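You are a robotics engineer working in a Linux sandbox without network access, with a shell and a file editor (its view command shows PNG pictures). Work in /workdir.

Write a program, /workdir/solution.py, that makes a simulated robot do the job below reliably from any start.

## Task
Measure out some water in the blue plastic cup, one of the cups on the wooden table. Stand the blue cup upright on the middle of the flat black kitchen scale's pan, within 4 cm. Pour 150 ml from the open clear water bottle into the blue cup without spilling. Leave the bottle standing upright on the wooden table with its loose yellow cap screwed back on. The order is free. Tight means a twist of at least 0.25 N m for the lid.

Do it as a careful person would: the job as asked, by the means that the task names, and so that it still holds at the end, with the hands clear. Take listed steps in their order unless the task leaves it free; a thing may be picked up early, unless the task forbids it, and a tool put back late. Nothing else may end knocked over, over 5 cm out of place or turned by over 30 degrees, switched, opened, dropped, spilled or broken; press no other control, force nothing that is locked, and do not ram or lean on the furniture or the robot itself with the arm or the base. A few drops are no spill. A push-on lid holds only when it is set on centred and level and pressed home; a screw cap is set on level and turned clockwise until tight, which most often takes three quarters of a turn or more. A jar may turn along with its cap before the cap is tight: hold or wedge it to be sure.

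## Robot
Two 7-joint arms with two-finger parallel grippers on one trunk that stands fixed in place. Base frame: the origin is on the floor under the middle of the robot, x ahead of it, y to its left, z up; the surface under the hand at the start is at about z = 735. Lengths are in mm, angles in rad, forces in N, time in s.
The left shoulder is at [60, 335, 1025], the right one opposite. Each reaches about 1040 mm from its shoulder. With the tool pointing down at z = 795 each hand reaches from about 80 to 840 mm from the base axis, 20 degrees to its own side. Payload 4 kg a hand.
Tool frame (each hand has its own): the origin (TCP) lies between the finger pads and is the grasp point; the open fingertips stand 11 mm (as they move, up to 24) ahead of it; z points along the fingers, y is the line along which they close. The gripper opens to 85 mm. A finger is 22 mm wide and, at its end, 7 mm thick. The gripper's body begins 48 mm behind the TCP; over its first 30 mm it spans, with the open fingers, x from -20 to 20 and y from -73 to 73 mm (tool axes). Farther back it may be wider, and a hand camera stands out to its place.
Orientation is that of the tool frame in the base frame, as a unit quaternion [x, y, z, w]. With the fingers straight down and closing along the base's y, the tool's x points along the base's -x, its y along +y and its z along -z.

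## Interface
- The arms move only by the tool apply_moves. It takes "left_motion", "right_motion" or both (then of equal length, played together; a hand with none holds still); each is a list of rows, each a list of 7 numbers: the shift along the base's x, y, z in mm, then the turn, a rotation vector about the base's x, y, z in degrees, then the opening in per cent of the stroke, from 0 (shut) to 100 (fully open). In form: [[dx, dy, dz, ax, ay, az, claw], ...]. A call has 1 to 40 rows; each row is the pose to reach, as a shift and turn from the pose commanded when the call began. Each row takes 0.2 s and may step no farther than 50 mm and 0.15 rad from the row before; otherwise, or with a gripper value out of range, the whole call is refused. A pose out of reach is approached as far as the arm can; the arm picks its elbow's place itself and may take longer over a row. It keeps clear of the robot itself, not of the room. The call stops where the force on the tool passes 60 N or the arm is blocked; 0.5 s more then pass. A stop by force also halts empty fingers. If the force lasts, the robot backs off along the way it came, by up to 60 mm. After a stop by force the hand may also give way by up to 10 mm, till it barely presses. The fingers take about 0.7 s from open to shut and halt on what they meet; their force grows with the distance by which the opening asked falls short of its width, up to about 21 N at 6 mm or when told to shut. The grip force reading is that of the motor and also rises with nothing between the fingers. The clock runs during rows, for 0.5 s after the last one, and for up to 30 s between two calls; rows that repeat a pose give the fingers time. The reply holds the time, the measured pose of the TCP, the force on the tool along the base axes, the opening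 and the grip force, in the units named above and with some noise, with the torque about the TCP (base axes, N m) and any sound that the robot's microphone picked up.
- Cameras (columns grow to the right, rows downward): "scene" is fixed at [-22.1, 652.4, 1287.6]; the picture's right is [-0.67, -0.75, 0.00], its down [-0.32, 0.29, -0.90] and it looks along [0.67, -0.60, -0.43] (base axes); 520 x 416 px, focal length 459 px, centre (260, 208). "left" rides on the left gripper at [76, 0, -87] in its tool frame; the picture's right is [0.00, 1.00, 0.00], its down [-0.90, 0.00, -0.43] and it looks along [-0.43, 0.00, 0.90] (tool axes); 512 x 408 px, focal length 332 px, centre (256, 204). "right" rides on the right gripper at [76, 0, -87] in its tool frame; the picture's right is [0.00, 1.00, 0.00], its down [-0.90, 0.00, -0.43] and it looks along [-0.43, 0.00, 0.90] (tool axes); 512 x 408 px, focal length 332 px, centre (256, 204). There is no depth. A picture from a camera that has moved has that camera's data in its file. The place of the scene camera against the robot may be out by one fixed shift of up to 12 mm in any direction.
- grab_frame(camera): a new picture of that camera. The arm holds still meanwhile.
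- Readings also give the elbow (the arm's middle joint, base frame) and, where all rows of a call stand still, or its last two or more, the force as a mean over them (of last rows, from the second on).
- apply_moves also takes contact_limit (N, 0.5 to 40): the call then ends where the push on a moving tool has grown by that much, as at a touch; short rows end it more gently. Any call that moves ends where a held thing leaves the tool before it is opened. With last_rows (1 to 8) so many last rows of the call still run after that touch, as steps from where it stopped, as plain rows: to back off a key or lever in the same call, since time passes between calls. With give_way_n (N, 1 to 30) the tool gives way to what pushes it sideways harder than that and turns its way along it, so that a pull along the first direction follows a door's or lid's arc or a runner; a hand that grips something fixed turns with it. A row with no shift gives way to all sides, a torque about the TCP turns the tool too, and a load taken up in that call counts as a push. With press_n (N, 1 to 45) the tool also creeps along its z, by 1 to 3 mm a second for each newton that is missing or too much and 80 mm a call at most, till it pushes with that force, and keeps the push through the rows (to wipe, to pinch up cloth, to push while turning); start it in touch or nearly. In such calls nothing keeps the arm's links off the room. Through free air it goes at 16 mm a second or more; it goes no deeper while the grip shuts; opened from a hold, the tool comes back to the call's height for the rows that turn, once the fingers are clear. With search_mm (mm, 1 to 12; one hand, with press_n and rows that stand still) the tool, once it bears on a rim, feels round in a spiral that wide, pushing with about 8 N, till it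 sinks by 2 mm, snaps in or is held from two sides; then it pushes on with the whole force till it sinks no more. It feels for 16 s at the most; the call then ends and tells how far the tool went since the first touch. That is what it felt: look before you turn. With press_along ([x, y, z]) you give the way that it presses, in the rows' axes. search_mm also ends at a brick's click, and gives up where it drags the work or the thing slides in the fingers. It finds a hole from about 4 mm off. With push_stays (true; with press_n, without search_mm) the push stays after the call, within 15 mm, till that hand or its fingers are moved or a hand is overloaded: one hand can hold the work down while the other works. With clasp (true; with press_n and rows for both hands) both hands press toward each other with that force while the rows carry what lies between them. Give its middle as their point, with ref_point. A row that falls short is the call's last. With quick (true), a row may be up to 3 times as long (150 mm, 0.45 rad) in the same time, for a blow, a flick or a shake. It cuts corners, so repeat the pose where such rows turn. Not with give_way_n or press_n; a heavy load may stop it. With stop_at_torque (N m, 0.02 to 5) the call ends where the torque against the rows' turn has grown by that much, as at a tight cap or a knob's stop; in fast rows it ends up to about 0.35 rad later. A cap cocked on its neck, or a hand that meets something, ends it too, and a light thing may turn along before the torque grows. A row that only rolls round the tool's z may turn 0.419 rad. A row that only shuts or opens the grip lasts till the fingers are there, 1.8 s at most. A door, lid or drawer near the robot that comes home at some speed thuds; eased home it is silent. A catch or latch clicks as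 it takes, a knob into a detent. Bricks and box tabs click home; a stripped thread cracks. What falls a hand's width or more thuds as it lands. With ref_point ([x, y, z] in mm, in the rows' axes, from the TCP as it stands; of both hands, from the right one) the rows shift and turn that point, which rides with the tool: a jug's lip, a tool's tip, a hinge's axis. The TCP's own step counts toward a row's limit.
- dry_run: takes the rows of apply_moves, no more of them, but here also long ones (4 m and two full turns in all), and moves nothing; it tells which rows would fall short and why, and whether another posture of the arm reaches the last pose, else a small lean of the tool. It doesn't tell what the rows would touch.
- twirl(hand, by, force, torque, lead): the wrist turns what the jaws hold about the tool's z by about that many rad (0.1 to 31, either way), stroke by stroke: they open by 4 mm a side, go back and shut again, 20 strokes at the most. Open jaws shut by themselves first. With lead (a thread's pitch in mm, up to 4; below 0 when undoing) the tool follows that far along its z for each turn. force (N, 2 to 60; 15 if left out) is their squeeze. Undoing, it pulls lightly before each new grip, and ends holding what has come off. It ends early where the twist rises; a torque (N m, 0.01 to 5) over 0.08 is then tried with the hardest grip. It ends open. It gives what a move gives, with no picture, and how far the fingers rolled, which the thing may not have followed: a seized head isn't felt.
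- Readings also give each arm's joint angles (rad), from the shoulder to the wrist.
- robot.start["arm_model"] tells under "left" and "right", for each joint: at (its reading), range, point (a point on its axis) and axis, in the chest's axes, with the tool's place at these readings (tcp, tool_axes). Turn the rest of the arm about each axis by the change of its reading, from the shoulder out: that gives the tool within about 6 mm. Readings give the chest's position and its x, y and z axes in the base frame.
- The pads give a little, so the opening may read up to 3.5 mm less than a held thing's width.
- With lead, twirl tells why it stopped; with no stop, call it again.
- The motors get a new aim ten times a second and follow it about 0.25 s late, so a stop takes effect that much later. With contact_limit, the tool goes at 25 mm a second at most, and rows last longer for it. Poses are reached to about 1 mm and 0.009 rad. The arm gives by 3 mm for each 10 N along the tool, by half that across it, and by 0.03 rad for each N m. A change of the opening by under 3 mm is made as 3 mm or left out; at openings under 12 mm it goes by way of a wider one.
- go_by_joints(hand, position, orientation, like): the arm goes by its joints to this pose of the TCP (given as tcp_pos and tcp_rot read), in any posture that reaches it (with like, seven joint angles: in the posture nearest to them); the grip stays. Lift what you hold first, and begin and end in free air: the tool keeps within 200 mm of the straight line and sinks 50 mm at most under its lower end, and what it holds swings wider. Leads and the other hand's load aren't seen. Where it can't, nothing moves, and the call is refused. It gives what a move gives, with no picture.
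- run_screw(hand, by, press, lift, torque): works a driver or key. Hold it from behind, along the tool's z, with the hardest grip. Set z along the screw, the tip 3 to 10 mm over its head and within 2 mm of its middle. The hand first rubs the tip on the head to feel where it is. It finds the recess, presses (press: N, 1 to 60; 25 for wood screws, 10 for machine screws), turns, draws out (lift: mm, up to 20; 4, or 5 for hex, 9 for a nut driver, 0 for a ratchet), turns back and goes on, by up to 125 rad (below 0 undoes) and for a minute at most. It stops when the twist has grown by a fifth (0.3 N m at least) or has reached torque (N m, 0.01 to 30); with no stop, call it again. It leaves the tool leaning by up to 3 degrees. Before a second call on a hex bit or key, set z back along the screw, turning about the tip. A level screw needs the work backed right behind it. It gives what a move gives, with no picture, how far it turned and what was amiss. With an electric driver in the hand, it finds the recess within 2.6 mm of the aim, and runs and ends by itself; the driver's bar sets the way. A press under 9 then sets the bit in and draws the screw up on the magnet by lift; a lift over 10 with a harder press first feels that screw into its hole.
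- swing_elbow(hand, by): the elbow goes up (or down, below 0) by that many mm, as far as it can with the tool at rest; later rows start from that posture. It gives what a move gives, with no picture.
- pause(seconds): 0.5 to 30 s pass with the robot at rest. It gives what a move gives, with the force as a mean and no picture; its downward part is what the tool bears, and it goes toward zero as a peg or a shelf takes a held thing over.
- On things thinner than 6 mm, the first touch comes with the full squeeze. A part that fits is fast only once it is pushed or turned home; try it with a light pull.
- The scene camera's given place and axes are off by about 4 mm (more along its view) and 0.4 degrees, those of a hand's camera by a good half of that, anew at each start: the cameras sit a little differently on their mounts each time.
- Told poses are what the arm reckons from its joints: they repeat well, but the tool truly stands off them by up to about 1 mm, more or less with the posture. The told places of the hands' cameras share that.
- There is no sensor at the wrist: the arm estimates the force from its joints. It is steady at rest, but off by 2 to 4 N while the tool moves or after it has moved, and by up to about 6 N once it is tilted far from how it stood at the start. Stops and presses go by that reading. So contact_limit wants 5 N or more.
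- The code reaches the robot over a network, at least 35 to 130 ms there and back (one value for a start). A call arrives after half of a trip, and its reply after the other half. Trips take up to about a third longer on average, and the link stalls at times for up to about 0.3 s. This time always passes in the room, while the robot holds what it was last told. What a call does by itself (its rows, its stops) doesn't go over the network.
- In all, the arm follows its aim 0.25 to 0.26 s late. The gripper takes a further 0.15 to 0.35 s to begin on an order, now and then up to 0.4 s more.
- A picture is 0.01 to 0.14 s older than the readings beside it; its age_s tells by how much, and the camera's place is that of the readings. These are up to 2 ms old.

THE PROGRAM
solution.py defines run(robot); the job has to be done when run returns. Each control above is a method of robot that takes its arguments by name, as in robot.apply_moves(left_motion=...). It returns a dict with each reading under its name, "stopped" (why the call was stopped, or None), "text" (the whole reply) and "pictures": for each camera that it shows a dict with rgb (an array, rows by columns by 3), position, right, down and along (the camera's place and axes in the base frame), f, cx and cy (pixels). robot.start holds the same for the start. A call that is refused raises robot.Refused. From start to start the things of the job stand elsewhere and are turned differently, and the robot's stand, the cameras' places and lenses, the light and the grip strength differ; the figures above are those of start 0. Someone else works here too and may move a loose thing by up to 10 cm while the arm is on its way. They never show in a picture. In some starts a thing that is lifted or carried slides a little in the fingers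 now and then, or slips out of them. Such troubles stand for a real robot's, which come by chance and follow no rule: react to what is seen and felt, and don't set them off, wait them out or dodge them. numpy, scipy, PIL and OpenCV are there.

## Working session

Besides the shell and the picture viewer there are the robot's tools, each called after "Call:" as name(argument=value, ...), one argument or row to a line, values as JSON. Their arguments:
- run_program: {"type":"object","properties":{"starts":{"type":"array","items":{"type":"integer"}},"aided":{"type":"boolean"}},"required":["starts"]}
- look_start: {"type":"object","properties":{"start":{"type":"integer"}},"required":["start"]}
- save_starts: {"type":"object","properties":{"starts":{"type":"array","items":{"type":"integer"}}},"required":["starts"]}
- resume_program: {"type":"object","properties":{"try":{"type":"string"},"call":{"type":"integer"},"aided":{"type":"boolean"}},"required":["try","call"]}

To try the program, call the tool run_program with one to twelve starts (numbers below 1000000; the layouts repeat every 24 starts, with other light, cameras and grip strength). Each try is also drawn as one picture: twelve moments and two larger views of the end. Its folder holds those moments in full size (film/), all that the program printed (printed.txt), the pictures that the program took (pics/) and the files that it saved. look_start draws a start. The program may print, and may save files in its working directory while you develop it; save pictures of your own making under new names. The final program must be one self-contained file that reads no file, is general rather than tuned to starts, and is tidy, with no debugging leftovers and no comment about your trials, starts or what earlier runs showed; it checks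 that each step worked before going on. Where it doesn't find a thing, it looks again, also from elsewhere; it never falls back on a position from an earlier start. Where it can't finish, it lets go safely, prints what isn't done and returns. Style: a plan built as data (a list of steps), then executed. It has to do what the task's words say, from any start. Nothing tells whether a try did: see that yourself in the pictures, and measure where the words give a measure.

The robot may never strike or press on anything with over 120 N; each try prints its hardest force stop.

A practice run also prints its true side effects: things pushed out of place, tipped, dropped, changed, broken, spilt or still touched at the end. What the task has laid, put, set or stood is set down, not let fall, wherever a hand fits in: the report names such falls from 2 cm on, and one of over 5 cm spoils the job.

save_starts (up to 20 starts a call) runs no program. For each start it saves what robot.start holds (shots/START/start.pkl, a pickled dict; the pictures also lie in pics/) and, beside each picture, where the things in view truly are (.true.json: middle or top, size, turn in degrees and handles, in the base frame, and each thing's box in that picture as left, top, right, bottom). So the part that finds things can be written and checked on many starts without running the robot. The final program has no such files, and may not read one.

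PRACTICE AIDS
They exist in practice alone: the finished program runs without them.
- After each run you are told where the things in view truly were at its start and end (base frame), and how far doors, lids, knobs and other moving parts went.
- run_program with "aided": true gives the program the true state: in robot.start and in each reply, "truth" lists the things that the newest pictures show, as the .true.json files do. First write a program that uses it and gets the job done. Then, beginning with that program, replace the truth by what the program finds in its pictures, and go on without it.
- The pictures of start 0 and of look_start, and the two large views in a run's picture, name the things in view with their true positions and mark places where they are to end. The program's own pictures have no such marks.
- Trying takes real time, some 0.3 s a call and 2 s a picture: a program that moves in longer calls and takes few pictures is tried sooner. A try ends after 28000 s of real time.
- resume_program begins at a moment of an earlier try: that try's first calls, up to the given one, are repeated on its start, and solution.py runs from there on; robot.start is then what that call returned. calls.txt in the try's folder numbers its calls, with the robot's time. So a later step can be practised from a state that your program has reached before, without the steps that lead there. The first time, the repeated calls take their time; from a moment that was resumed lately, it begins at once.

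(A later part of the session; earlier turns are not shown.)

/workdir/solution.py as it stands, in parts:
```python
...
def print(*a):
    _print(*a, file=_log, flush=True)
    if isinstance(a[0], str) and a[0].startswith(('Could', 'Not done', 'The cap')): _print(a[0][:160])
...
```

```bash
cd /workdir/dev; cat p2_see.py; cat log.py; cat mkres.py; cat x2.py
```

```text
DIGIT_PITCH = 11.6
TEXT_SIZE = (56, 22)
MOST_GRAMS = 400


class View:
    """A hand camera's picture, with the means to look up places in it."""

    def __init__(self, picture, pos, rot, gap):
        self.rgb = np.asarray(picture["rgb"], np.float32)
        self.eye = np.asarray(picture["position"], float)
        self.axes = np.array([picture[key] for key in ("right", "down", "along")], float)
        self.focal = picture["f"]
        self.middle = np.array([picture["cx"], picture["cy"]]) - 0.5
        self.hand = pos, rot, gap

    def pixels(self, points):
        local = (points - self.eye) @ self.axes.T
        pixels = self.middle + self.focal * local[..., :2] / np.maximum(local[..., 2:], 1.0)
        return np.clip(pixels, -4000, 4000).astype(np.float32)

    def sample(self, image, points):
        """Values of an image at a 2-D array of places; zero outside the picture."""
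        return cv2.remap(image, self.pixels(points), None, cv2.INTER_LINEAR)

    @cached_property
    def clear(self):
        """One wherever the hand's own fingers are not in the way."""
        pos, rot, gap = self.hand
        mask = np.ones(self.rgb.shape[:2], np.float32)
        inner = gap / 2 - 2
        tip = np.interp(gap, [0, 50, 85], [26, 23, 14])
        for side in (-1, 1):
            for half, ys, zs in ((13, (inner, inner + 16), (-35, tip)),
                                 (21, (inner - 4, 76), (-60, tip - 42))):
                box = np.array([[x, side * y, z] for x in (-half, half) for y in ys for z in zs])
                hull = cv2.convexHull(self.pixels(pos + rot.apply(box)).astype(np.int32))
                cv2.fillConvexPoly(mask, hull, 0.0)
        return mask

    @cached_property
    def white(self):
        return self.rgb.min(axis=2)

    @cached_property
    def yellow(self):
        red, green, blue = np.moveaxis(self.rgb, 2, 0)
        return np.maximum(green - blue - 0.5 * np.abs(red - green), 0)

    @cached_property
    def tints(self):
        """Logarithms of red over green and of green over blue."""
        red, green, blue = np.moveaxis(np.log(cv2.GaussianBlur(self.rgb, (0, 0), 0.8) + 10), 2, 0)
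        return red - green, green - blue

    @cached_property
    def wood(self):
        """One wherever the picture has the colour of the table."""
        warm, golden = self.tints
        rough = (warm > 0.08) & (warm < 0.45) & (golden > 0.2) & (golden < 0.7)
        if rough.sum() < 2000:
            return np.zeros_like(warm)
        like = ((np.abs(warm - np.median(warm[rough])) < 0.11)
                & (np.abs(golden - np.median(golden[rough])) < 0.17))
        return (like & (self.rgb[..., 0] > 60)) * self.clear


def grid(middle, z, half, step=1.0):
    """Places on a level square: rows run along x and columns along y."""
    ticks = np.arange(-half, half + step / 2, step)
    xs, ys = np.meshgrid(middle[0] + ticks, middle[1] + ticks, indexing="ij")
    return np.dstack([xs, ys, np.full_like(xs, z)])


def band(inner, outer):
    """Kernel that averages over a ring."""
    size = int(np.ceil(outer))
    distance = np.hypot(*np.mgrid[-size:size + 1, -size:size + 1])
    kernel = ((distance >= inner) & (distance <= outer)).astype(np.float32)
    return kernel / kernel.sum()


def peaks(score, places, least, spacing):
    """Places of the best scores, best first."""
    score, found = score.copy(), []
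    while len(found) < 5 and score.max() > least:
        found.append(places[np.unravel_index(score.argmax(), score.shape)])
        score[np.linalg.norm(places - found[-1], axis=-1) < spacing] = 0
    return found


def fit_ring(view, image, middle, radius, contrast):
    """Refine a bright level ring. Gives its middle, its radius and how much of it is borne out."""
    spokes = np.array([level(angle) for angle in range(0, 360, 5)])
    steps = np.arange(-8, 8.01, 0.25)
    design = np.column_stack([spokes[:, :2], np.ones(len(spokes))])
    for _ in range(2):
        places = middle + spokes[:, None] * (radius + steps)[None, :, None]
        profile = cv2.GaussianBlur(view.sample(image, places), (9, 1), 2.0)
        ridge = profile[:, 16:-16] - np.maximum(profile[:, :-32], profile[:, 32:])
        offset = steps[16:-16][ridge.argmax(axis=1)]
        in_view = view.sample(view.clear, places).min(axis=1) > 0.5
        seen = in_view & (ridge.max(axis=1) > contrast)
        weight = seen.astype(float)
        if seen.sum() < 12:
            return middle, radius, 0.0
        for _ in range(8):
            shift = np.linalg.lstsq(design * weight[:, None], offset * weight, rcond=None)[0]
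            miss = np.abs(offset - design @ shift)
            weight = seen / np.sqrt(1 + (miss / 0.6) ** 2)
        middle, radius = middle + at(shift, 0), radius + shift[2]
    return middle, radius, np.mean(seen & (miss < 1.3)) / np.clip(1.5 * in_view.mean(), 0.6, 1)


def find_rings(view, image, near, z, half, radius, contrast):
    """Middles of the bright level rings of one size at one height, clearest first."""
    places = grid(near, z, half + radius + 8)
    chart = cv2.GaussianBlur(view.sample(image, places), (0, 0), 0.7)
    disc = cv2.getStructuringElement(cv2.MORPH_ELLIPSE, (9, 9))
    ridge = np.clip(cv2.morphologyEx(chart, cv2.MORPH_TOPHAT, disc) / (3 * contrast), 0, 1)
    ridge *= view.sample(view.clear, places)
    on, inside, outside = (cv2.filter2D(ridge, -1, band(radius + a, radius + b))
                           for a, b in ((-1.3, 1.3), (-8, -4.5), (4.5, 8)))
    rings = []
    for guess in peaks(on - 0.5 * (inside + outside), places, 0.22, radius) + [at(near, z)]:
        middle, size, share = fit_ring(view, image, guess, radius, contrast)
        leeway = 1.2 + radius * (0.015 + 10 / np.linalg.norm(middle - view.eye))
        if share > 0.4 and abs(size - radius) < leeway and apart(middle, near) < half:
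            rings.append((share, middle[:2]))
    return [middle for _, middle in sorted(rings, key=lambda ring: -ring[0])]


def blueness(view, xy, foot):
    """How much bluer than its white rim a cup's outer wall is; zero where that is not shown."""
    spokes = np.array([level(angle) for angle in range(0, 360, 6)])
    heights = np.linspace(25, 100, 10)[:, None, None]
    radii = np.interp(heights, [0, CUP_HEIGHT], [CUP_FOOT_RADIUS, RIM_RADIUS]) - 2
    wall = at(xy, foot) + spokes * radii + UP * heights
    rim = at(xy, foot + RIM_HEIGHT) + spokes[None] * RIM_RADIUS
    sight = view.eye - wall
    at_rim = wall + sight * (foot + CUP_HEIGHT - wall[..., 2:]) / sight[..., 2:]
    shown = ((np.linalg.norm(at_rim[..., :2] - xy, axis=-1) > CUP_RADIUS + 4)
             & ((sight * spokes).sum(axis=-1) > 0.6 * np.linalg.norm(sight[..., :2], axis=-1))
             & (view.sample(view.clear, wall) > 0.9))
    if shown.sum() < 25:
        return 0.0
    golden = view.tints[1]
    return float(np.median(view.sample(golden, rim)) - np.percentile(view.sample(golden, wall)[shown], 30))


def find_cups(view, near, half, foot=TABLE):
    rims = find_rings(view, view.white, near, foot + RIM_HEIGHT, half, RIM_RADIUS, 7.0)
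    return [Cup(xy, blueness(view, xy, foot)) for xy in rims]


def find_neck(view, near, half):
    """Where the open bottle stands, by the yellow ring on its neck."""
    rings = find_rings(view, view.yellow, near, TABLE + RING_HEIGHT, half, RING_RADIUS, 7.0)
    return rings[0] if rings else None


def find_cap(view, near, half, foot=TABLE):
    """The middle of the yellow cap, lying level at this height."""
    warm, golden = view.tints
    pitch = 0.5 if half < 160 else 1.0
    places = grid(near, foot + CAP_HEIGHT / 2, half + 40, pitch)
    chart = view.sample(golden - np.abs(warm), places)
    clear = view.sample(view.clear, places)
    found = []
    for threshold in (0.2, 0.27, 0.34, 0.42, 0.55):
        mask = cv2.morphologyEx((chart > threshold).astype(np.uint8), cv2.MORPH_OPEN, np.ones((5, 5)))
        for outline in cv2.findContours(mask, cv2.RETR_EXTERNAL, cv2.CHAIN_APPROX_NONE)[0]:
            area = cv2.contourArea(outline) * pitch ** 2
            if not 600 < area < 1600:
                continue
            (column, row), sides, _ = cv2.fitEllipse(outline)
            middle = places[0, 0, :2] + pitch * np.array([row, column])
            narrow, wide = pitch * np.sort(sides)
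            slope = apart(view.eye, middle) / (view.eye[2] - foot)
            misfit = abs(narrow - 2 * CAP_RADIUS) + abs(wide - 2 * CAP_RADIUS - CAP_HEIGHT * slope)
            if misfit > 9 or area < 0.95 * np.pi / 4 * narrow * wide or apart(middle, near) > half:
                continue
            core = chart[np.linalg.norm(places[..., :2] - middle, axis=-1) < 0.5 * CAP_RADIUS]
            if core.mean() > 0.17 and clear[outline[:, 0, 1], outline[:, 0, 0]].min() > 0.5:
                found.append((misfit, middle))
    return min(found, key=lambda cap: cap[0])[1] if found else None


def hollowness(view, xy, foot):
    """How much darker the cap's middle is than its edge, as it is when the open side is up."""
    spokes = np.array([level(angle) for angle in range(0, 360, 10)])
    places = at(xy, foot + CAP_HEIGHT) + spokes[:, None] * np.arange(0, 19, 0.5)[None, :, None]
    profile = view.sample(view.rgb, places)[..., 1]
    print("      hollow", np.percentile(profile[:, :20], [10, 50, 90]), np.median(profile[:, 24:].max(axis=1)))
    return 1 - np.percentile(profile[:, :20], 25) / np.median(profile[:, 24:].max(axis=1))


def standardised(rows):
    rows = rows - rows.mean(axis=-1, keepdims=True)
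    return rows / (np.linalg.norm(rows, axis=-1, keepdims=True) + 1e-6)


@lru_cache(maxsize=None)
def text_templates():
    """The display for each weight, sharp and blurred, at two pixels to the millimetre."""
    lines = [line.split("|")[:-1] for line in FONT.strip("\n").split("\n")]
    glyphs = {char: np.array([[" .+#".index(dot) / 3 for dot in line[i]] for line in lines], np.float32)
              for i, char in enumerate("0123456789g")}
    width, height = 2 * TEXT_SIZE[0], 2 * TEXT_SIZE[1]
    templates = []
    for grams in range(MOST_GRAMS):
        digits = str(grams)
        zoom = 2 * (0.935 if len(digits) == 3 else 1.0)
        left = -((len(digits) + 0.5) * DIGIT_PITCH + 12.7) / 2
        starts = [i * DIGIT_PITCH - 0.2 for i in range(len(digits))] + [(len(digits) + 0.5) * DIGIT_PITCH]
        text = np.zeros((height, width), np.float32)
        for char, start in zip(digits + "g", starts):
            warp = np.array([[zoom, 0, (left + start + 0.5) * zoom + width / 2 - 0.5],
                             [0, zoom, -9.5 * zoom + height / 2 - 0.5]])
            text += cv2.warpAffine(glyphs[char], warp, (width, height))
        templates.append([cv2.GaussianBlur(text, (0, 0), blur).ravel() for blur in (0.6, 1.6, 2.6)])
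    return standardised(np.array(templates))


def read_panel(view, xy, heading):
    """Read the scale's display that lies about here, its text upright toward the heading."""
    width, height = 2 * TEXT_SIZE[0], 2 * TEXT_SIZE[1]
    across = (np.arange(width + 24) - (width + 23) / 2)[None, :, None] / 2
    down = (np.arange(height + 24) - (height + 23) / 2)[:, None, None] / 2
    green = view.sample(view.rgb, at(xy, PAN + 1) + across * level(heading - 90) - down * level(heading))[..., 1]
    ink = 1 - green / (cv2.morphologyEx(green, cv2.MORPH_CLOSE, np.ones((13, 13))) + 1)
    shifts = [(row, column) for row in range(-2, 3) for column in range(-2, 3)]
    cuts = np.array([ink[12 + r:12 + r + height, 12 + c:12 + c + width].ravel() for r, c in shifts])
    templates = text_templates()
    match = (templates.reshape(-1, width * height) @ standardised(cuts).T).reshape(MOST_GRAMS, -1, len(shifts))
    grams, _, best = np.unravel_index(match.argmax(), match.shape)
    row, column = shifts[best]
    moved = (column * level(heading - 90) - row * level(heading))[:2] / 2
    return Panel(xy + moved, heading, int(grams), float(match.max()))


def find_panel(view, near, half):
    """The scale's display: a bright oblong of the right size that shows a weight."""
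    places = grid(near, PAN + 1, half + 40)
    chart = view.sample(view.white, places)
    tried, best = [], None
    for threshold in range(70, 250, 12):
        for outline in cv2.findContours((chart > threshold).astype(np.uint8), cv2.RETR_LIST,
                                        cv2.CHAIN_APPROX_NONE)[0]:
            if not 130 < len(outline) < 260:
                continue
            outline = cv2.convexHull(outline)
            short, long = sorted(cv2.minAreaRect(outline)[1])
            if abs(long + 1 - PANEL_SIZE[0]) > 4 or abs(short + 1 - PANEL_SIZE[1]) > 3.5:
                continue
            moments = cv2.moments(outline)
            xy = places[0, 0, :2] + np.array([moments["m01"], moments["m10"]]) / moments["m00"]
            if sum(apart(xy, other) < 5 for other in tried) >= 4:
                continue
            tried.append(xy)
            slant = np.degrees(np.arctan2(2 * moments["mu11"], moments["mu20"] - moments["mu02"])) / 2
            for heading in (-slant, 180 - slant):
                panel = read_panel(view, xy, heading)
                if panel.match > 0.75 and (best is None or panel.match > best.match):
                    best = panel
    return best


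def pan_middle(panel):
    return panel.xy + turn(UP, panel.heading).apply(at(PANEL_TO_PAN, 0))[:2]



# ---------------- development logging
import pickle as _pickle, time as _time
_run = run
_print = print
_log = open('log.txt', 'w')
def print(*a):
    _print(*a, file=_log, flush=True)
    if isinstance(a[0], str) and a[0].startswith(('Could', 'Not done', 'The cap')): _print(a[0][:160])
np.set_printoptions(precision=1, suppress=True, linewidth=200)
class _Proxy:
    NAMES = ('blue plastic cup', 'water bottle', 'lid', 'kitchen scale pan')
    def __init__(s, robot):
        s.r = robot; s.start = robot.start; s.Refused = robot.Refused; s.n = 0; s.last = robot.start; s.seen = {}
    def __getattr__(s, name):
        def f(**k):
            s.n += 1
            try: o = getattr(s.r, name)(**k)
            except s.r.Refused as e:
                print(s.n, name, 'REFUSED', e); raise
            if name == 'grab_frame':
                p = o['pictures'][k['camera']]
                _pickle.dump(dict(p, truth=o.get('truth'), last={a: b for a, b in s.last.items() if a not in ('pictures', 'truth', 'arm_model')}), open(f'v{s.n:03d}.pkl', 'wb'))
                msg = ''
                for t in o.get('truth') or []:
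                    if t['name'] in s.NAMES:
                        v = (t.get('centre', t.get('top')), t.get('tilt'))
                        if s.seen.get(t['name']) != v: s.seen[t['name']] = v; msg += f" [{t['name'][:5]} {v[0]} {v[1]}]"
                print(s.n, 'look', k['camera'], msg)
                return {a: b for a, b in o.items() if a != 'truth'}
            if name == 'dry_run':
                print(s.n, 'dry', o['text'][:200]); return o
            s.last = o
            h = k.get('hand') or ('left' if 'left_motion' in k else 'right' if 'right_motion' in k else None)
            extra = {a: b for a, b in k.items() if a not in ('left_motion', 'right_motion', 'hand', 'like', 'position', 'orientation')}
            more = {a: b for a, b in o.items() if not a.startswith(('left', 'right', 'chest', 'stopped', 'head')) and a not in ('t', 'text', 'stopped', 'pictures', 'truth')}
            if h:
                print(s.n, name[:5], h[0].upper(), len(k.get(h + '_motion', [])), extra or '', 't', o['t'], o[h + '_tcp_pos'], 'gap', o[h + '_finger_gap'], 'F', o[h + '_force'], 'q', np.round(o[h + '_joint angles'], 1), 'e', np.round(o[h + '_elbow']).astype(int), (o['stopped'] or '')[:90], more or '')
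            return {a: b for a, b in o.items() if a != 'truth'}
        return f
def run(robot):
    t = _time.process_time()
    _run(_Proxy(robot))
    print('cpu', round(_time.process_time() - t, 1))
# mkres.py run bottle_x bottle_y : resume build starting at take_cap
from tv import *
import re
run=sys.argv[1]; L=layout(int(run.split('start')[1])); TM=grid((650,-100),TABLE,400,5.0); bare=np.zeros(TM.shape[:2],bool)
for f in sorted(glob.glob(f'/workdir/runs/{run}/v*.pkl'))[:4]:
    v=vload(f); bare|=v.sample(v.wood,TM)>0.5
bare|=np.linalg.norm(TM[...,:2]-L['bottle'],axis=-1)<40
LAY=dict(pan=L['pan'].tolist(),reds=[r.tolist() for r in L['reds']],cap=L['cap'].tolist(),bottle=[float(sys.argv[2]),float(sys.argv[3])],bare=bare.astype(int).tolist())
s=''.join(open(f'/workdir/dev/{f}.py').read() for f in ('p1_base','p2_font','p2_see','p3_hand','p4_job'))
assert s.count('    index = 0\n')==1
s=s.replace('    index = 0\n','    index = FIRST\n')+f'\nLAY={LAY}\n'+open('/workdir/dev/x2.py').read()+''.join(open(f'/workdir/dev/{x}').read() for x in sys.argv[4:])+open('/workdir/dev/log.py').read()
open('/workdir/solution.py','w').write(s)

def preset(job,s):
    L=LAY
    job.cup=np.array(L['pan'],float); job.other_cups=[np.array(x,float) for x in L['reds']]; job.panel=Panel(job.cup-[104,0],0.0,165,0.96)
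    job.bottle=np.array(L['bottle'],float); job.cap=np.array(L['cap'],float); job.poured=150; job.empty_grams=13
    job.bare=np.array(L['bare'],bool); job.right.opening=0; job.right.rest=job.right.pose; job.left.opening=0
_Job=Job
def Job(robot):
    job=_Job(robot); preset(job,0); return job
FIRST=[s.action for s in PLAN].index(take_cap)
```

```bash
cd /workdir; ls runs | tail -8; cut -c1-210 runs/016_start38/log.txt | head -90
```

```text
014_start35
014_start37
014_start38
014_start39
014_start40
014_start42
015_start38
016_start38
== pick up the cap
1 apply L 2  t 185.7 [550.6, 69.3, 1020.7] gap 61.7 F [-1.4, 0.2, 1.3] q [ 0.5  0.6  0.1  1.1 -0.   1.4  1.9] e [ 274  216 1369]  {'heard': 'thud'}
2 apply L 24  t 191.1 [550.4, 69.5, 1124.5] gap 85.2 F [-0.5, 2.5, 2.5] q [ 0.8  0.1  0.3  1.7 -0.1  0.6  0.1] e [ 102  298 1442]  
3 go_by L 0  t 192.9 [460.2, 118.8, 1124.8] gap 85.2 F [-2.3, -1.4, 3.5] q [ 0.5 -0.1  0.   2.  -0.   0.6  0. ] e [  18  358 1443]  
4 apply L 2  t 193.9 [433.4, 132.8, 1125.5] gap 85.2 F [1.0, -0.3, 1.4] q [ 0.5 -0.2  0.   2.  -0.   0.6  0.1] e [ -11  373 1437]  
5 look left  [blue  [793.0, -26.0, 813.0] 0] [kitch [788.0, -20.0, 753.0] None] [water [525.0, -79.0, 842.0] 0] [lid [551.0, 69.0, 741.0] 0]
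6 dry every row is in reach
7 apply L 24  t 199.9 [552.1, 69.8, 894.3] gap 60.5 F [-2.8, 0.5, 3.1] q [ 0.5  0.7  0.1  1.3 -0.   1.1  1.9] e [ 301  198 1344]  
8 apply L 1  t 200.7 [551.4, 69.2, 894.4] gap 60.5 F [-1.3, 0.3, 2.6] q [ 0.5  0.7  0.1  1.3 -0.   1.1  1.9] e [ 302  200 1343]  
9 look left 
      hollow [236.9 245.2 251.3] 238.42773
10 apply L 4  t 202.5 [551.0, 69.1, 828.4] gap 60.5 F [-0.6, 0.8, 2.9] q [ 0.5  0.8  0.1  1.4 -0.1  1.   1.9] e [ 322  184 1320]  
11 look left  [water [525.0, -79.0, 841.0] 0]
      hollow [203.7 212.4 221.1] 219.45801
12 apply L 3  t 204.1 [550.8, 68.6, 790.9] gap 60.5 F [0.2, 1.0, 0.7] q [ 0.5  0.8  0.1  1.4 -0.1  0.9  1.9] e [ 336  178 1303]  
13 look left 
      hollow [158.  161.5 175.9] 176.91406
14 apply L 2  t 205.4 [551.1, 68.1, 759.0] gap 60.5 F [-1.2, 2.1, 3.3] q [ 0.5  0.9  0.1  1.4 -0.1  0.8  1.9] e [ 349  172 1286]  
15 look left 
      hollow [110.6 114.5 126.2] 129.72607
16 apply L 2  t 207.6 [551.1, 68.2, 759.8] gap 31.3 F [-0.7, 2.0, 2.7] q [ 0.5  0.9  0.1  1.4 -0.1  0.8  1.9] e [ 349  172 1287]  
      hollows [-1.3  5.1 10.1 13.5]
17 apply L 16  t 210.1 [550.7, 68.4, 920.5] gap 0.0 F [-0.2, 2.6, 1.7] q [ 0.5  0.7  0.1  1.3 -0.   1.2  1.9] e [ 293  202 1351] stopped in row 10 (left hand): the held thing left the tool; the commanded pose i
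Could not pick up the cap: stopped in row 10 (left hand): the held thing left the tool; the commanded pose is now the measured one
== pick up the cap
18 apply L 2  t 211.5 [550.8, 68.4, 920.7] gap 30.1 F [0.0, 2.2, 2.4] q [ 0.5  0.7  0.1  1.3 -0.   1.2  1.9] e [ 293  202 1351]  
19 apply L 7  t 213.5 [550.1, 68.1, 1027.2] gap 30.1 F [-0.4, 0.6, 0.5] q [ 0.5  0.6  0.   1.1 -0.   1.5  1.9] e [ 274  216 1369]  
20 apply L 24  t 218.9 [550.7, 68.1, 1124.8] gap 85.2 F [-0.1, 0.2, 1.5] q [ 0.8  0.1  0.3  1.7 -0.1  0.6  0.1] e [ 102  297 1442]  
21 go_by L 0  t 220.7 [461.6, 117.2, 1124.9] gap 85.2 F [0.0, 0.2, 2.6] q [ 0.5 -0.1 -0.   1.9 -0.   0.6  0. ] e [  19  356 1443]  
22 apply L 2  t 221.7 [433.4, 131.2, 1124.6] gap 85.2 F [-0.4, -0.2, 2.2] q [ 0.5 -0.2 -0.   2.  -0.   0.6  0. ] e [ -10  371 1438]  
23 look left  [water [525.0, -79.0, 842.0] 0] [lid [609.0, 95.0, 741.0] 0]
24 dry every row is in reach
25 apply L 11  t 225.8 [532.1, 64.3, 870.9] gap 60.1 F [-1.7, 0.0, 2.6] q [ 0.9  0.6  0.1  1.8  0.9  0.7 -1.9] e [ 219  138 1364]  
26 apply L 1  t 226.6 [532.0, 64.8, 871.3] gap 60.1 F [-1.9, 0.4, 4.6] q [ 0.9  0.6  0.1  1.8  0.9  0.7 -1.9] e [ 219  139 1364]  
27 look left  [water [525.0, -79.0, 841.0] 0]
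      hollow [234.2 246.9 255. ] 243.62988
28 apply L 5  t 228.6 [564.9, 80.5, 815.0] gap 60.1 F [-2.2, 1.2, 7.5] q [ 0.9  0.8  0.2  1.8  1.   0.5 -2. ] e [ 252  112 1330]  
29 look left 
      hollow [240.5 254.3 255. ] 242.21875
30 apply L 3  t 230.1 [587.1, 86.7, 784.6] gap 60.1 F [-3.1, -0.3, 3.9] q [ 0.9  0.8  0.2  1.8  1.   0.4 -2. ] e [ 271   95 1303]  
31 look left  [water [525.0, -79.0, 842.0] 0]
      hollow [244.  253.7 255. ] 247.75
32 apply L 2  t 231.4 [603.1, 93.0, 759.8] gap 60.1 F [-1.7, 0.4, 6.1] q [ 0.8  0.9  0.3  1.7  1.   0.4 -2. ] e [ 286   87 1283]  
33 look left  [water [525.0, -79.0, 841.0] 0]
      hollow [181.8 192.2 202.6] 186.80371
34 apply L 2  t 233.4 [602.7, 92.9, 760.7] gap 31.3 F [-1.8, 0.0, 5.7] q [ 0.8  0.9  0.3  1.7  1.   0.4 -2. ] e [ 286   87 1283]  
      hollows [ 0.7 -3.4 -0.4 -0.1]
35 apply L 6  t 235.2 [570.4, 80.6, 819.4] gap 31.3 F [-2.5, 1.7, 4.8] q [ 0.9  0.8  0.2  1.8  1.   0.5 -2. ] e [ 255  116 1331]  
36 dry every row is in reach
37 apply L 22  t 240.7 [445.4, 273.0, 870.4] gap 31.3 F [1.7, -0.2, -1.1] q [ 0.4  0.7  1.1  2.1  2.  -1.4 -0.4] e [ 329  226 1331]  
38 apply L 8  t 242.9 [455.3, 213.8, 784.9] gap 31.3 F [1.3, 0.4, 1.0] q [ 0.5  0.9  0.9  2.1  1.7 -1.3 -0.3] e [ 369  184 1271]  
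39 apply L 2  t 243.9 [458.7, 197.4, 769.2] gap 31.3 F [1.9, -0.6, 2.1] q [ 0.5  1.   0.9  2.1  1.6 -1.3 -0.3] e [ 372  173 1260]  
40 apply L 3 {'contact_limit': 6} t 245.2 [459.0, 197.0, 760.8] gap 31.3 F [0.6, 0.2, 5.1] q [ 0.5  1.   0.9  2.1  1.6 -1.3 -0.3] e [ 377  174 1253]  
41 apply L 2  t 246.6 [458.8, 197.3, 759.8] gap 60.5 F [0.0, 0.9, 2.3] q [ 0.5  1.   0.9  2.1  1.6 -1.3 -0.3] e [ 378  174 1252]  
42 apply L 9  t 249.0 [445.7, 273.2, 870.6] gap 60.5 F [1.4, 0.1, -0.2] q [ 0.4  0.7  1.1  2.1  2.  -1.4 -0.4] e [ 330  226 1330]  
Could not pick up the cap: it lay in a tight corner and had to be shifted first
== pick up the cap
43 apply L 10  t 251.6 [441.6, 295.9, 1026.9] gap 60.5 F [-0.2, -0.3, -1.3] q [ 0.5  0.4  1.3  1.9  2.2 -1.6 -0.8] e [ 227  246 1402]  
44 apply L 16  t 255.5 [441.0, 295.0, 1124.7] gap 85.2 F [-1.7, -1.2, 2.2] q [ 1.4  0.8  2.5  2.1  2.  -1.5 -1.9] e [ 122   29 1313]  
45 go_by L 0  t 268.1 [364.8, 224.4, 1125.1] gap 85.2 F [0.2, 2.5, 2.8] q [ 0.3 -0.5  0.   2.2 -0.   0.7  0.1] e [-118  397 1400]  
46 apply L 2  t 269.1 [334.8, 235.6, 1124.8] gap 85.2 F [-1.6, 1.4, 3.5] q [ 0.3 -0.6  0.   2.2 -0.   0.8  0. ] e [-148  404 1383]  
47 look left  [water [525.0, -79.0, 842.0] 0] [lid [460.0, 191.0, 741.0] 0]
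48 dry every row is in reach
49 apply L 10  t 272.3 [460.5, 192.9, 894.6] gap 60.5 F [-1.9, 1.9, 2.4] q [ 0.3  0.4 -0.   1.8  0.   0.9  0. ] e [ 234  278 1404]  
50 apply L 1  t 273.1 [461.5, 193.0, 895.4] gap 60.5 F [-0.8, 1.2, 1.1] q [ 0.3  0.4 -0.   1.8  0.   0.9  0. ] e [ 234  278 1404]  
51 look left  [water [525.0, -79.0, 841.0] 0]
      hollow [253.8 255.  255. ] 254.1875
52 apply L 5  t 275.1 [459.0, 191.9, 828.3] gap 60.5 F [-0.4, -1.6, 0.4] q [ 0.3  0.6 -0.   1.9  0.   0.7  0. ] e [ 273  264 1382]  
53 look left 
      hollow [232.4 236.4 241.5] 231.01562
54 apply L 3  t 276.6 [460.1, 191.6, 789.7] gap 60.5 F [-0.5, 0.9, 2.6] q [ 0.3  0.6 -0.   1.9  0.   0.6 -0. ] e [ 300  254 1362]  
55 look left 
      hollow [184.8 192.9 199.6] 194.1875
56 apply L 2  t 278.0 [459.9, 192.7, 760.2] gap 60.5 F [0.1, -0.1, 2.2] q [ 0.3  0.7 -0.   1.9  0.   0.5  0. ] e [ 321  251 1345]  
57 look left  [water [525.0, -79.0, 842.0] 0]
      hollow [169.6 176.8 187.4] 185.48633
58 apply L 2  t 279.9 [460.0, 192.6, 760.6] gap 31.6 F [0.3, -0.1, 2.3] q [ 0.3  0.7 -0.   1.9  0.   0.5  0. ] e [ 321  251 1346]  
      hollows [-0.1 -1.5  3.1  7.1]
59 apply L 16  t 283.7 [460.9, 191.6, 1019.8] gap 31.6 F [-0.9, 0.3, 1.8] q [ 0.3  0.3 -0.   1.6  0.   1.3  0. ] e [ 181  298 1427]  
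== set the cap on the bottle
60 apply L 11  t 286.6 [524.4, -78.2, 1019.5] gap 31.6 F [-0.4, 1.5, 1.6] q [ 0.7  0.8 -0.1  0.7  0.1  1.6 -0. ] e [ 302  142 1313]  
61 apply L 20  t 291.2 [525.4, -78.9, 1020.8] gap 31.6 F [0.3, 0.0, 0.7] q [ 0.6  0.8 -0.4  0.7  0.3  1.6  1.5] e [ 324  160 1305]  
62 look left  [water [525.0, -79.0, 841.0] 0] [lid [525.0, -79.0, 1002.0] 0]
63 apply L 20  t 295.9 [524.6, -79.2, 1019.5] gap 31.6 F [-1.3, -0.9, -1.6] q [ 0.7  0.8 -0.1  0.7  0.1  1.6 -0. ] e [ 302  142 1313]  
64 apply L 20  t 300.5 [525.1, -78.9, 1020.0] gap 31.6 F [0.9, 1.1, -0.1] q [ 0.8  0.8  0.2  0.7 -0.1  1.6 -1.5] e [ 282  120 1314]  
65 look left  [lid [526.0, -79.0, 1001.0] 0]
      neck [524.9 -79.2] camera [-0.3 -0.9 -0. ] in hand [0. 0. 0.]
66 apply L 10  t 303.3 [524.8, -79.0, 984.5] gap 31.6 F [-1.5, 1.4, 0.7] q [ 0.7  0.8  0.   0.8 -0.   1.5 -0.8] e [ 293  130 1313]  
67 apply L 1  t 304.1 [524.5, -79.4, 981.3] gap 31.6 F [-0.1, 0.5, 1.8] q [ 0.7  0.8  0.   0.8 -0.   1.5 -0.8] e [ 290  133 1316]  
68 apply L 7 {'contact_limit': 6} t 306.0 [524.6, -79.5, 967.1] gap 31.6 F [-1.2, 0.7, 2.1] q [ 0.7  0.8  0.   0.9 -0.   1.4 -0.8] e [ 292  131 1315] stopped in row 7 (left hand): the force on the tool changed 
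```

```bash
cd /workdir; grep -n "== " runs/012_start41/log.txt; grep -A3 -B4 "== pick up the cap" runs/012_start41/log.txt | cut -c1-220; ls runs/012_start41 | head -30; sed -n 140,156p runs/012_start41/calls.txt | cut -c1-150; cat dev/x1.py | head -40; cat dev/ed.py; cat dev/show.py
```

```text
1:== raise the hands
5:== find the things
15:== pick up the blue cup
29:== stand the cup on the scale
35:== weigh the empty cup
42:== pick up the bottle
63:== pour the water
179:== stand the bottle on the table
187:== pick up the cap
202:== set the cap on the bottle
213:== screw the cap tight
215:== take the hands away
220:== check the result
142 apply R 19 {'contact_limit': 6} t 137.3 [474.7, -131.8, 816.4] gap 59.1 F [1.0, 1.6, 0.5] q [-1.   1.6 -1.1  2.2  0.6 -0.   1.3] e [ 283 -687 1026] stopped in row 17 (right hand): the force on the tool changed by as 
143 apply R 2  t 138.7 [474.7, -131.9, 816.4] gap 73.9 F [0.7, 1.8, 0.7] q [-1.   1.6 -1.1  2.2  0.6 -0.   1.3] e [ 282 -687 1026]  
144 apply R 2  t 140.5 [474.5, -131.8, 816.8] gap 59.1 F [0.7, 1.3, 0.8] q [-1.   1.6 -1.1  2.2  0.6 -0.   1.3] e [ 282 -687 1025]  
145 look left  [water [476.0, -128.0, 842.0] 0]
== pick up the cap
146 go_by L 0  t 142.4 [419.8, 80.4, 1125.0] gap 85.1 F [0.5, -2.0, 0.5] q [ 0.6 -0.2 -0.   2.  -0.   0.6  0. ] e [   8  371 1440]  
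147 apply L 2  t 143.3 [393.7, 98.0, 1124.9] gap 85.1 F [1.1, -1.9, -1.2] q [ 0.6 -0.2 -0.   2.  -0.   0.6  0. ] e [ -19  389 1434]  
148 look left 
calls.txt
film
film.png
log.txt
pics
printed.txt
solution.py
v005.pkl
v007.pkl
v009.pkl
v011.pkl
v015.pkl
v018.pkl
v020.pkl
v022.pkl
v025.pkl
v027.pkl
v032.pkl
v034.pkl
v035.pkl
v037.pkl
v041.pkl
v045.pkl
v047.pkl
v049.pkl
v051.pkl
v053.pkl
v055.pkl
v060.pkl
v062.pkl
140 128.8 s apply_moves
141 133.3 s apply_moves
142 137.3 s apply_moves
143 138.7 s apply_moves
144 140.5 s apply_moves
145 140.6 s grab_frame
146 142.4 s go_by_joints
147 143.3 s apply_moves
148 143.4 s grab_frame
149 146.1 s apply_moves
150 146.9 s apply_moves
151 146.9 s grab_frame
152 148.7 s apply_moves
153 148.8 s grab_frame
154 150.1 s apply_moves
155 150.2 s grab_frame
156 151.2 s apply_moves

def show(o):
    print({k:v for k,v in o.items() if k in ('t','stopped','left_tcp_pos','left_finger_gap','left_force','left_moment') or not k.startswith(('left','right','chest','text','pictures','truth','head'))})
def lid(job):
    o=job.link.call('grab_frame',camera='left'); print('   ',[(t['name'],t['centre'],t.get('yaw'),t.get('tilt')) for t in o['truth'] if t['name'] in('lid','water bottle')])
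def run(robot):
    job=Job(robot); left=job.left; left.opening=0; job.right.opening=0
    left.play([left.pose]*3,press_n=8,search_mm=5); show(job.link.readings)
    show(job.link.call('twirl',hand='left',by=2,force=15,torque=0.45,lead=3.0)); lid(job)
    show(job.link.call('twirl',hand='left',by=8,force=15,torque=0.45,lead=3.0)); lid(job)
    show(job.link.call('twirl',hand='left',by=8,force=15,torque=0.45,lead=3.0)); lid(job)
    show(job.link.call('twirl',hand='left',by=-8,force=15,lead=-3.0)); lid(job)
    left.move(left.pos+20*UP); show(job.link.readings); lid(job)
    left.lower(955); show(job.link.readings)
    show(job.link.call('twirl',hand='left',by=8,force=15,torque=1.5,lead=3.0)); lid(job)
def sub(f,a,b,n=1):
    s=open(f).read(); assert s.count(a)>=1,(f,a); assert n!=1 or s.count(a)==1,(f,a,s.count(a)); open(f,'w').write(s.replace(a,b))
def block(f,start,end,new):
    s=open(f).read(); i=s.index(start); j=s.index(end,i) if end else len(s); open(f,'w').write(s[:i]+new+s[j:])
import sys,pickle,cv2,numpy as np,glob
# show.py run cols scale n...
run=f'/workdir/runs/{sys.argv[1]}'; cols=int(sys.argv[2]); k=float(sys.argv[3]); ims=[]
for n in sys.argv[4:]:
    im=pickle.load(open(f'{run}/v{int(n):03d}.pkl','rb'))['rgb'][:,:,::-1].copy(); o=np.zeros((416,520,3),np.uint8); im=im[:416,:520]; o[:im.shape[0],:im.shape[1]]=im
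    cv2.putText(o,n,(5,18),0,0.7,(0,255,0),2); ims.append(o)
while len(ims)%cols: ims.append(np.zeros_like(ims[0]))
im=np.vstack([np.hstack(ims[i:i+cols]) for i in range(0,len(ims),cols)])
cv2.imwrite('/workdir/dev/g.png',cv2.resize(im,None,fx=k,fy=k,interpolation=cv2.INTER_AREA))
```

```bash
cd /workdir/dev; cat > x3.py <<'EOF'

_glc=grip_loose_cap; _n=[0]
def grip_loose_cap(job):
    lean,up=_glc(job); _n[0]+=1
    print('   really', lean, up)
    return lean, up or _n[0]==1
EOF
python3 mkres.py 012_start41 476 -128 x3.py && python3 -m py_compile ../solution.py; rm -rf ../__pycache__
```

```text
(no output)
```

Call:
resume_program(
  try="012_start41",
  call=145,
  aided=true,
)

```text
start 41: the program ran to its end; ended at 448 s after 166 calls; force stops 0; side effects: none; picture: runs/017_start41/film.png
truly, at the start (base frame, mm): blue plastic cup middle [944.0, 153.0, 795.0], turned -89.0 degrees; kitchen scale pan top [738.0, -70.0, 753.0], turned -90.0 degrees; water bottle middle [378.0, -78.0, 841.0], turned -73.0 degrees; wooden table extension top [664.0, -210.0, 735.0], turned -90.0 degrees; round file middle [384.0, -264.0, 747.0], turned -78.0 degrees; cup marked SPARE middle [610.0, 100.0, 795.0], turned -90.0 degrees; angle bracket middle [400.0, 60.0, 750.0], turned -65.0 degrees; sponge middle [620.0, -230.0, 751.0]; lid middle [500.0, 20.0, 741.0], turned -90.0 degrees; kitchen scale tare button middle [634.0, -125.0, 754.0], slid to -0.0 (shut 0.0, open 2.0); cup marked SCREWS middle [440.0, -480.0, 795.0], turned -90.0 degrees
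truly, at the end (base frame, mm): blue plastic cup middle [738.0, -83.0, 813.0], turned -130.0 degrees; kitchen scale pan top [738.0, -70.0, 753.0], turned -90.0 degrees; water bottle middle [556.0, -45.0, 841.0], turned -100.0 degrees; wooden table extension top [664.0, -210.0, 735.0], turned -90.0 degrees; lid middle [556.0, -45.0, 945.0], turned 147.0 degrees; cup marked SPARE middle [610.0, 100.0, 795.0], turned -90.0 degrees; cup marked SCREWS middle [440.0, -480.0, 795.0], turned -90.0 degrees; kitchen scale tare button middle [634.0, -125.0, 754.0], slid to -0.0 (shut 0.0, open 2.0); kitchen scale middle [720.0, -70.0, 744.0], turned -90.0 degrees; circuit board middle [610.0, -400.0, 741.0], turned -90.0 degrees; sponge middle [620.0, -230.0, 751.0]; round file middle [384.0, -264.0, 747.0], turned -78.0 degrees; angle bracket middle [400.0, 60.0, 750.0], turned -65.0 degrees; soldering iron middle [753.0, -360.0, 784.0], turned -90.0 degrees
truly, parts that move: kitchen scale tare button slides from 0 (shut) to 2 (open) mm: -0 at the start, -0 to -0 on the way, -0 at the end; station power switch turns from -10 (shut) to 10 (open) degrees: -10 at the start, -10 to -10 on the way, -10 at the end; temperature dial turns from 0 (shut) to 270 (open) degrees: 0 at the start, 0 to 0 on the way, 0 at the end
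Could not pick up the cap: it lay upside down and had to be turned over first
Could not pick up the cap: it lay upside down and had to be turned over first
The cap is on the bottle and the cup holds 148 g of water.
```

```bash
cd /workdir; grep -v "look\|hollow \[" runs/017_start41/log.txt | cut -c1-200 | sed -n 8,62p; grep "hollows\|really" runs/017_start41/log.txt
```

```text
9 apply L 5  t 152.8 [499.9, 18.0, 827.9] gap 60.4 F [-0.5, -0.6, 1.6] q [ 0.7  0.8  0.1  1.5 -0.1  0.9  1.9] e [ 292  155 1329]  
11 apply L 3  t 154.3 [499.2, 18.4, 790.0] gap 60.4 F [0.9, -0.1, 2.5] q [ 0.7  0.8  0.1  1.5 -0.1  0.8  1.9] e [ 302  141 1312]  
13 apply L 2  t 155.6 [499.6, 17.0, 759.6] gap 60.4 F [1.0, 0.3, 1.9] q [ 0.7  0.9  0.1  1.5 -0.1  0.8  1.9] e [ 315  133 1296]  
15 apply L 2  t 157.5 [499.7, 16.9, 760.1] gap 31.4 F [1.0, 0.2, 2.1] q [ 0.7  0.9  0.1  1.5 -0.1  0.8  1.9] e [ 314  133 1296]  
      hollows [ 2.3  5.   9.1 20.1]
   really 0 False
16 apply L 17  t 161.4 [499.1, 16.9, 1026.9] gap 31.4 F [0.5, -0.8, -0.1] q [ 0.7  0.6  0.1  1.1 -0.1  1.4  1.9] e [ 242  191 1378]  
17 apply R 2  t 162.8 [474.4, -132.0, 816.7] gap 84.8 F [1.1, 1.4, 0.8] q [-1.   1.6 -1.1  2.2  0.6 -0.   1.3] e [ 282 -688 1025]  
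18 apply R 15  t 166.3 [448.8, -203.0, 1006.5] gap 84.8 F [1.9, 2.6, -1.1] q [-1.3  1.3 -1.6  2.2  0.3  0.4  1.1] e [ 155 -720 1152]  
19 apply R 11  t 169.1 [509.6, -335.2, 1125.4] gap 84.8 F [1.6, 1.5, 0.0] q [-1.3  0.5 -1.6  1.6  0.2  1.1  0.6] e [  95 -524 1397]  
20 go_by L 0  t 174.6 [420.2, -49.4, 1180.2] gap 31.4 F [0.9, -2.5, -0.1] q [ 0.4  0.4  0.3  2.  -1.7  1.6  2.4] e [ 209  269 1414]  
21 apply L 1  t 175.4 [419.4, -50.4, 1179.7] gap 31.4 F [1.4, -2.4, -0.4] q [ 0.4  0.4  0.3  2.  -1.7  1.6  2.4] e [ 209  269 1414]  
22 go_by R 0  t 178.6 [420.2, -169.9, 1180.3] gap 84.8 F [0.0, 2.7, -1.6] q [-1.2  1.  -1.5  1.9 -0.7  0.9  0.3] e [ 177 -668 1247]  
23 apply R 1  t 179.9 [420.2, -169.9, 1180.3] gap 60.1 F [-0.1, 2.7, -1.6] q [-1.2  1.  -1.5  1.9 -0.7  0.9  0.3] e [ 177 -668 1247]  
24 apply R 13  t 183.0 [419.5, -87.0, 1179.1] gap 60.1 F [1.0, 2.4, 0.2] q [-1.   1.  -1.6  2.  -0.8  0.7  0.4] e [ 235 -642 1246]  
25 apply R 2  t 184.5 [419.6, -87.3, 1178.5] gap 31.7 F [0.8, 2.0, 0.4] q [-1.   1.  -1.6  2.  -0.8  0.7  0.4] e [ 236 -643 1244]  
26 apply L 2  t 186.1 [419.8, -50.3, 1179.7] gap 60.4 F [1.2, -2.1, 1.4] q [ 0.4  0.4  0.3  2.  -1.8  1.6  2.4] e [ 210  269 1413]  
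27 apply R 9  t 188.4 [419.8, -170.3, 1180.2] gap 31.7 F [1.4, 2.6, -0.6] q [-1.2  1.  -1.5  1.9 -0.7  0.9  0.3] e [ 177 -667 1248]  
28 go_by L 0  t 197.0 [329.7, 229.9, 1169.9] gap 60.4 F [-0.4, -1.7, -0.2] q [-0.  -0.3 -0.3  1.7  0.   1.4 -0.3] e [ -71  335 1425]  
29 go_by R 0  t 202.2 [460.0, 109.9, 1026.5] gap 31.7 F [-0.5, 1.2, -2.1] q [ 0.5  0.9 -0.9  0.8  0.7  1.7 -0.3] e [ 340 -180 1301]  
30 apply R 5  t 203.7 [460.4, 109.7, 895.1] gap 31.7 F [-0.1, 2.2, -1.1] q [ 0.5  1.  -0.9  1.1  0.7  1.4 -0.4] e [ 373 -185 1266]  
31 apply R 8  t 205.8 [459.5, 110.7, 790.1] gap 31.7 F [-0.7, 2.4, -1.0] q [ 0.5  1.1 -0.8  1.2  0.8  1.2 -0.5] e [ 397 -172 1222]  
32 apply R 2  t 206.8 [460.3, 109.3, 770.2] gap 31.7 F [-0.6, 1.0, -2.6] q [ 0.5  1.1 -0.8  1.2  0.8  1.1 -0.5] e [ 400 -169 1212]  
33 apply R 3 {'contact_limit': 6} t 207.9 [460.2, 109.9, 759.8] gap 31.7 F [0.2, 1.5, 0.9] q [ 0.5  1.1 -0.8  1.2  0.8  1.1 -0.5] e [ 402 -167 1207]  
34 apply R 2  t 209.4 [460.2, 109.8, 758.9] gap 60.7 F [0.0, 1.6, 0.0] q [ 0.5  1.1 -0.8  1.2  0.8  1.1 -0.5] e [ 402 -166 1207]  
35 apply R 9  t 211.8 [459.9, 109.7, 895.5] gap 60.7 F [-1.3, 1.9, -1.1] q [ 0.5  1.  -0.9  1.1  0.7  1.4 -0.4] e [ 373 -186 1266]  
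36 apply R 5  t 213.5 [459.8, 109.7, 1026.6] gap 60.7 F [-0.9, 1.3, -0.4] q [ 0.5  0.9 -0.9  0.8  0.7  1.7 -0.3] e [ 340 -179 1300]  
37 go_by R 0  t 219.0 [500.1, -220.0, 1080.3] gap 60.7 F [0.8, 1.6, -0.4] q [-1.4  0.7 -1.7  2.1  0.1  0.4  0.8] e [  96 -591 1353]  
Could not pick up the cap: it lay upside down and had to be turned over first
== pick up the bottle
38 go_by L 0  t 221.9 [407.7, -52.8, 1124.8] gap 60.4 F [0.5, 0.6, 0.6] q [ 0.7  0.  -0.2  1.8  0.   0.6  0. ] e [  77  324 1445]  
39 apply L 1  t 223.2 [421.5, -67.3, 1125.3] gap 85.1 F [-1.2, 0.2, -1.4] q [ 0.7  0.1 -0.2  1.8  0.   0.6 -0. ] e [  91  313 1444]  
41 dry every row is in reach
42 apply R 6  t 225.1 [451.4, -202.1, 994.5] gap 85.1 F [1.9, 1.8, 1.4] q [-1.3  1.3 -1.6  2.2  0.3  0.3  1.1] e [ 159 -720 1148]  
43 apply R 1  t 225.9 [451.5, -201.7, 995.4] gap 85.1 F [1.2, 1.3, 0.4] q [-1.3  1.3 -1.6  2.2  0.3  0.4  1.1] e [ 160 -720 1148]  
45 apply R 4  t 227.3 [452.5, -198.4, 945.0] gap 85.1 F [0.1, 2.0, 1.6] q [-1.3  1.4 -1.4  2.2  0.4  0.3  1.2] e [ 177 -724 1114]  
47 apply R 3  t 228.6 [454.6, -193.6, 899.6] gap 85.1 F [0.9, 2.1, 0.3] q [-1.2  1.4 -1.3  2.2  0.5  0.2  1.2] e [ 194 -725 1084]  
49 apply R 3  t 229.9 [457.7, -185.1, 859.2] gap 85.1 F [1.1, 1.1, 0.6] q [-1.2  1.5 -1.2  2.2  0.5  0.2  1.3] e [ 210 -722 1051]  
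51 apply R 3  t 231.2 [464.3, -168.2, 829.8] gap 85.1 F [0.7, 2.6, -0.3] q [-1.1  1.6 -1.2  2.2  0.6  0.1  1.3] e [ 236 -712 1030]  
53 apply R 3  t 232.4 [476.7, -130.6, 814.8] gap 85.1 F [1.0, 1.0, 0.1] q [-1.   1.6 -1.1  2.2  0.6 -0.   1.3] e [ 284 -686 1022]  
55 apply R 2  t 234.6 [476.8, -130.8, 815.2] gap 59.1 F [0.9, 0.8, 0.4] q [-1.   1.6 -1.1  2.2  0.6 -0.   1.3] e [ 284 -687 1022]  
56 apply R 6  t 236.4 [477.4, -130.7, 874.8] gap 59.1 F [1.2, 2.2, -3.4] q [-1.   1.4 -1.2  2.2  0.5 -0.   1.2] e [ 279 -685 1081]  
== pour the water
== stand the bottle on the table
57 apply L 4  t 237.9 [491.3, 5.4, 1125.1] gap 85.1 F [0.1, -1.9, -0.8] q [ 0.5  0.1 -0.1  1.7 -0.   0.6  0. ] e [  96  315 1444]  
58 apply R 8  t 240.0 [553.5, -46.5, 875.2] gap 59.1 F [0.0, 2.2, -2.1] q [-0.7  1.4 -1.2  2.1  0.4 -0.3  1.1] e [ 379 -589 1116]  
59 apply R 19 {'contact_limit': 6} t 244.2 [554.4, -46.8, 815.6] gap 59.1 F [0.6, 1.4, 0.3] q [-0.7  1.5 -1.1  2.   0.4 -0.3  1.2] e [ 386 -595 1048] stopped in row 18 (right hand): the force on the t
60 apply R 2  t 245.5 [554.4, -46.9, 815.6] gap 73.9 F [0.7, 1.6, 0.6] q [-0.7  1.5 -1.1  2.   0.4 -0.3  1.2] e [ 386 -595 1048]  
61 apply R 2  t 247.4 [553.9, -46.6, 816.0] gap 59.1 F [0.2, 1.5, 0.0] q [-0.7  1.5 -1.1  2.   0.4 -0.3  1.2] e [ 386 -595 1048]  
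== pick up the cap
63 go_by L 0  t 249.3 [370.8, 159.9, 1124.8] gap 85.1 F [0.5, -0.6, -0.4] q [ 0.5 -0.4 -0.   2.1 -0.   0.7  0.1] e [ -76  403 1416]  
64 apply L 2  t 250.3 [344.9, 174.9, 1125.5] gap 85.1 F [0.8, -1.8, -0.3] q [ 0.5 -0.5 -0.   2.2 -0.   0.7  0.1] e [-105  418 1402]  
66 apply L 9  t 252.9 [330.0, 85.4, 1124.8] gap 85.1 F [0.2, 0.2, 0.2] q [-0.5 -0.5 -1.2  1.8  0.1  1.  -1. ] e [-115  236 1396]  
68 apply L 18  t 257.7 [413.2, 234.6, 1124.8] gap 85.1 F [1.8, -2.0, -0.6] q [ 1.5 -0.6  1.2  1.9 -0.   1.   1. ] e [  60  556 1380]  
70 dry every row is in reach
      hollows [ 2.3  5.   9.1 20.1]
   really 0 False
      hollows [36.8 51.4 66.2 68.1]
   really 0 True
      hollows [1.5 6.9 7.8 4.1]
   really 0 False
```

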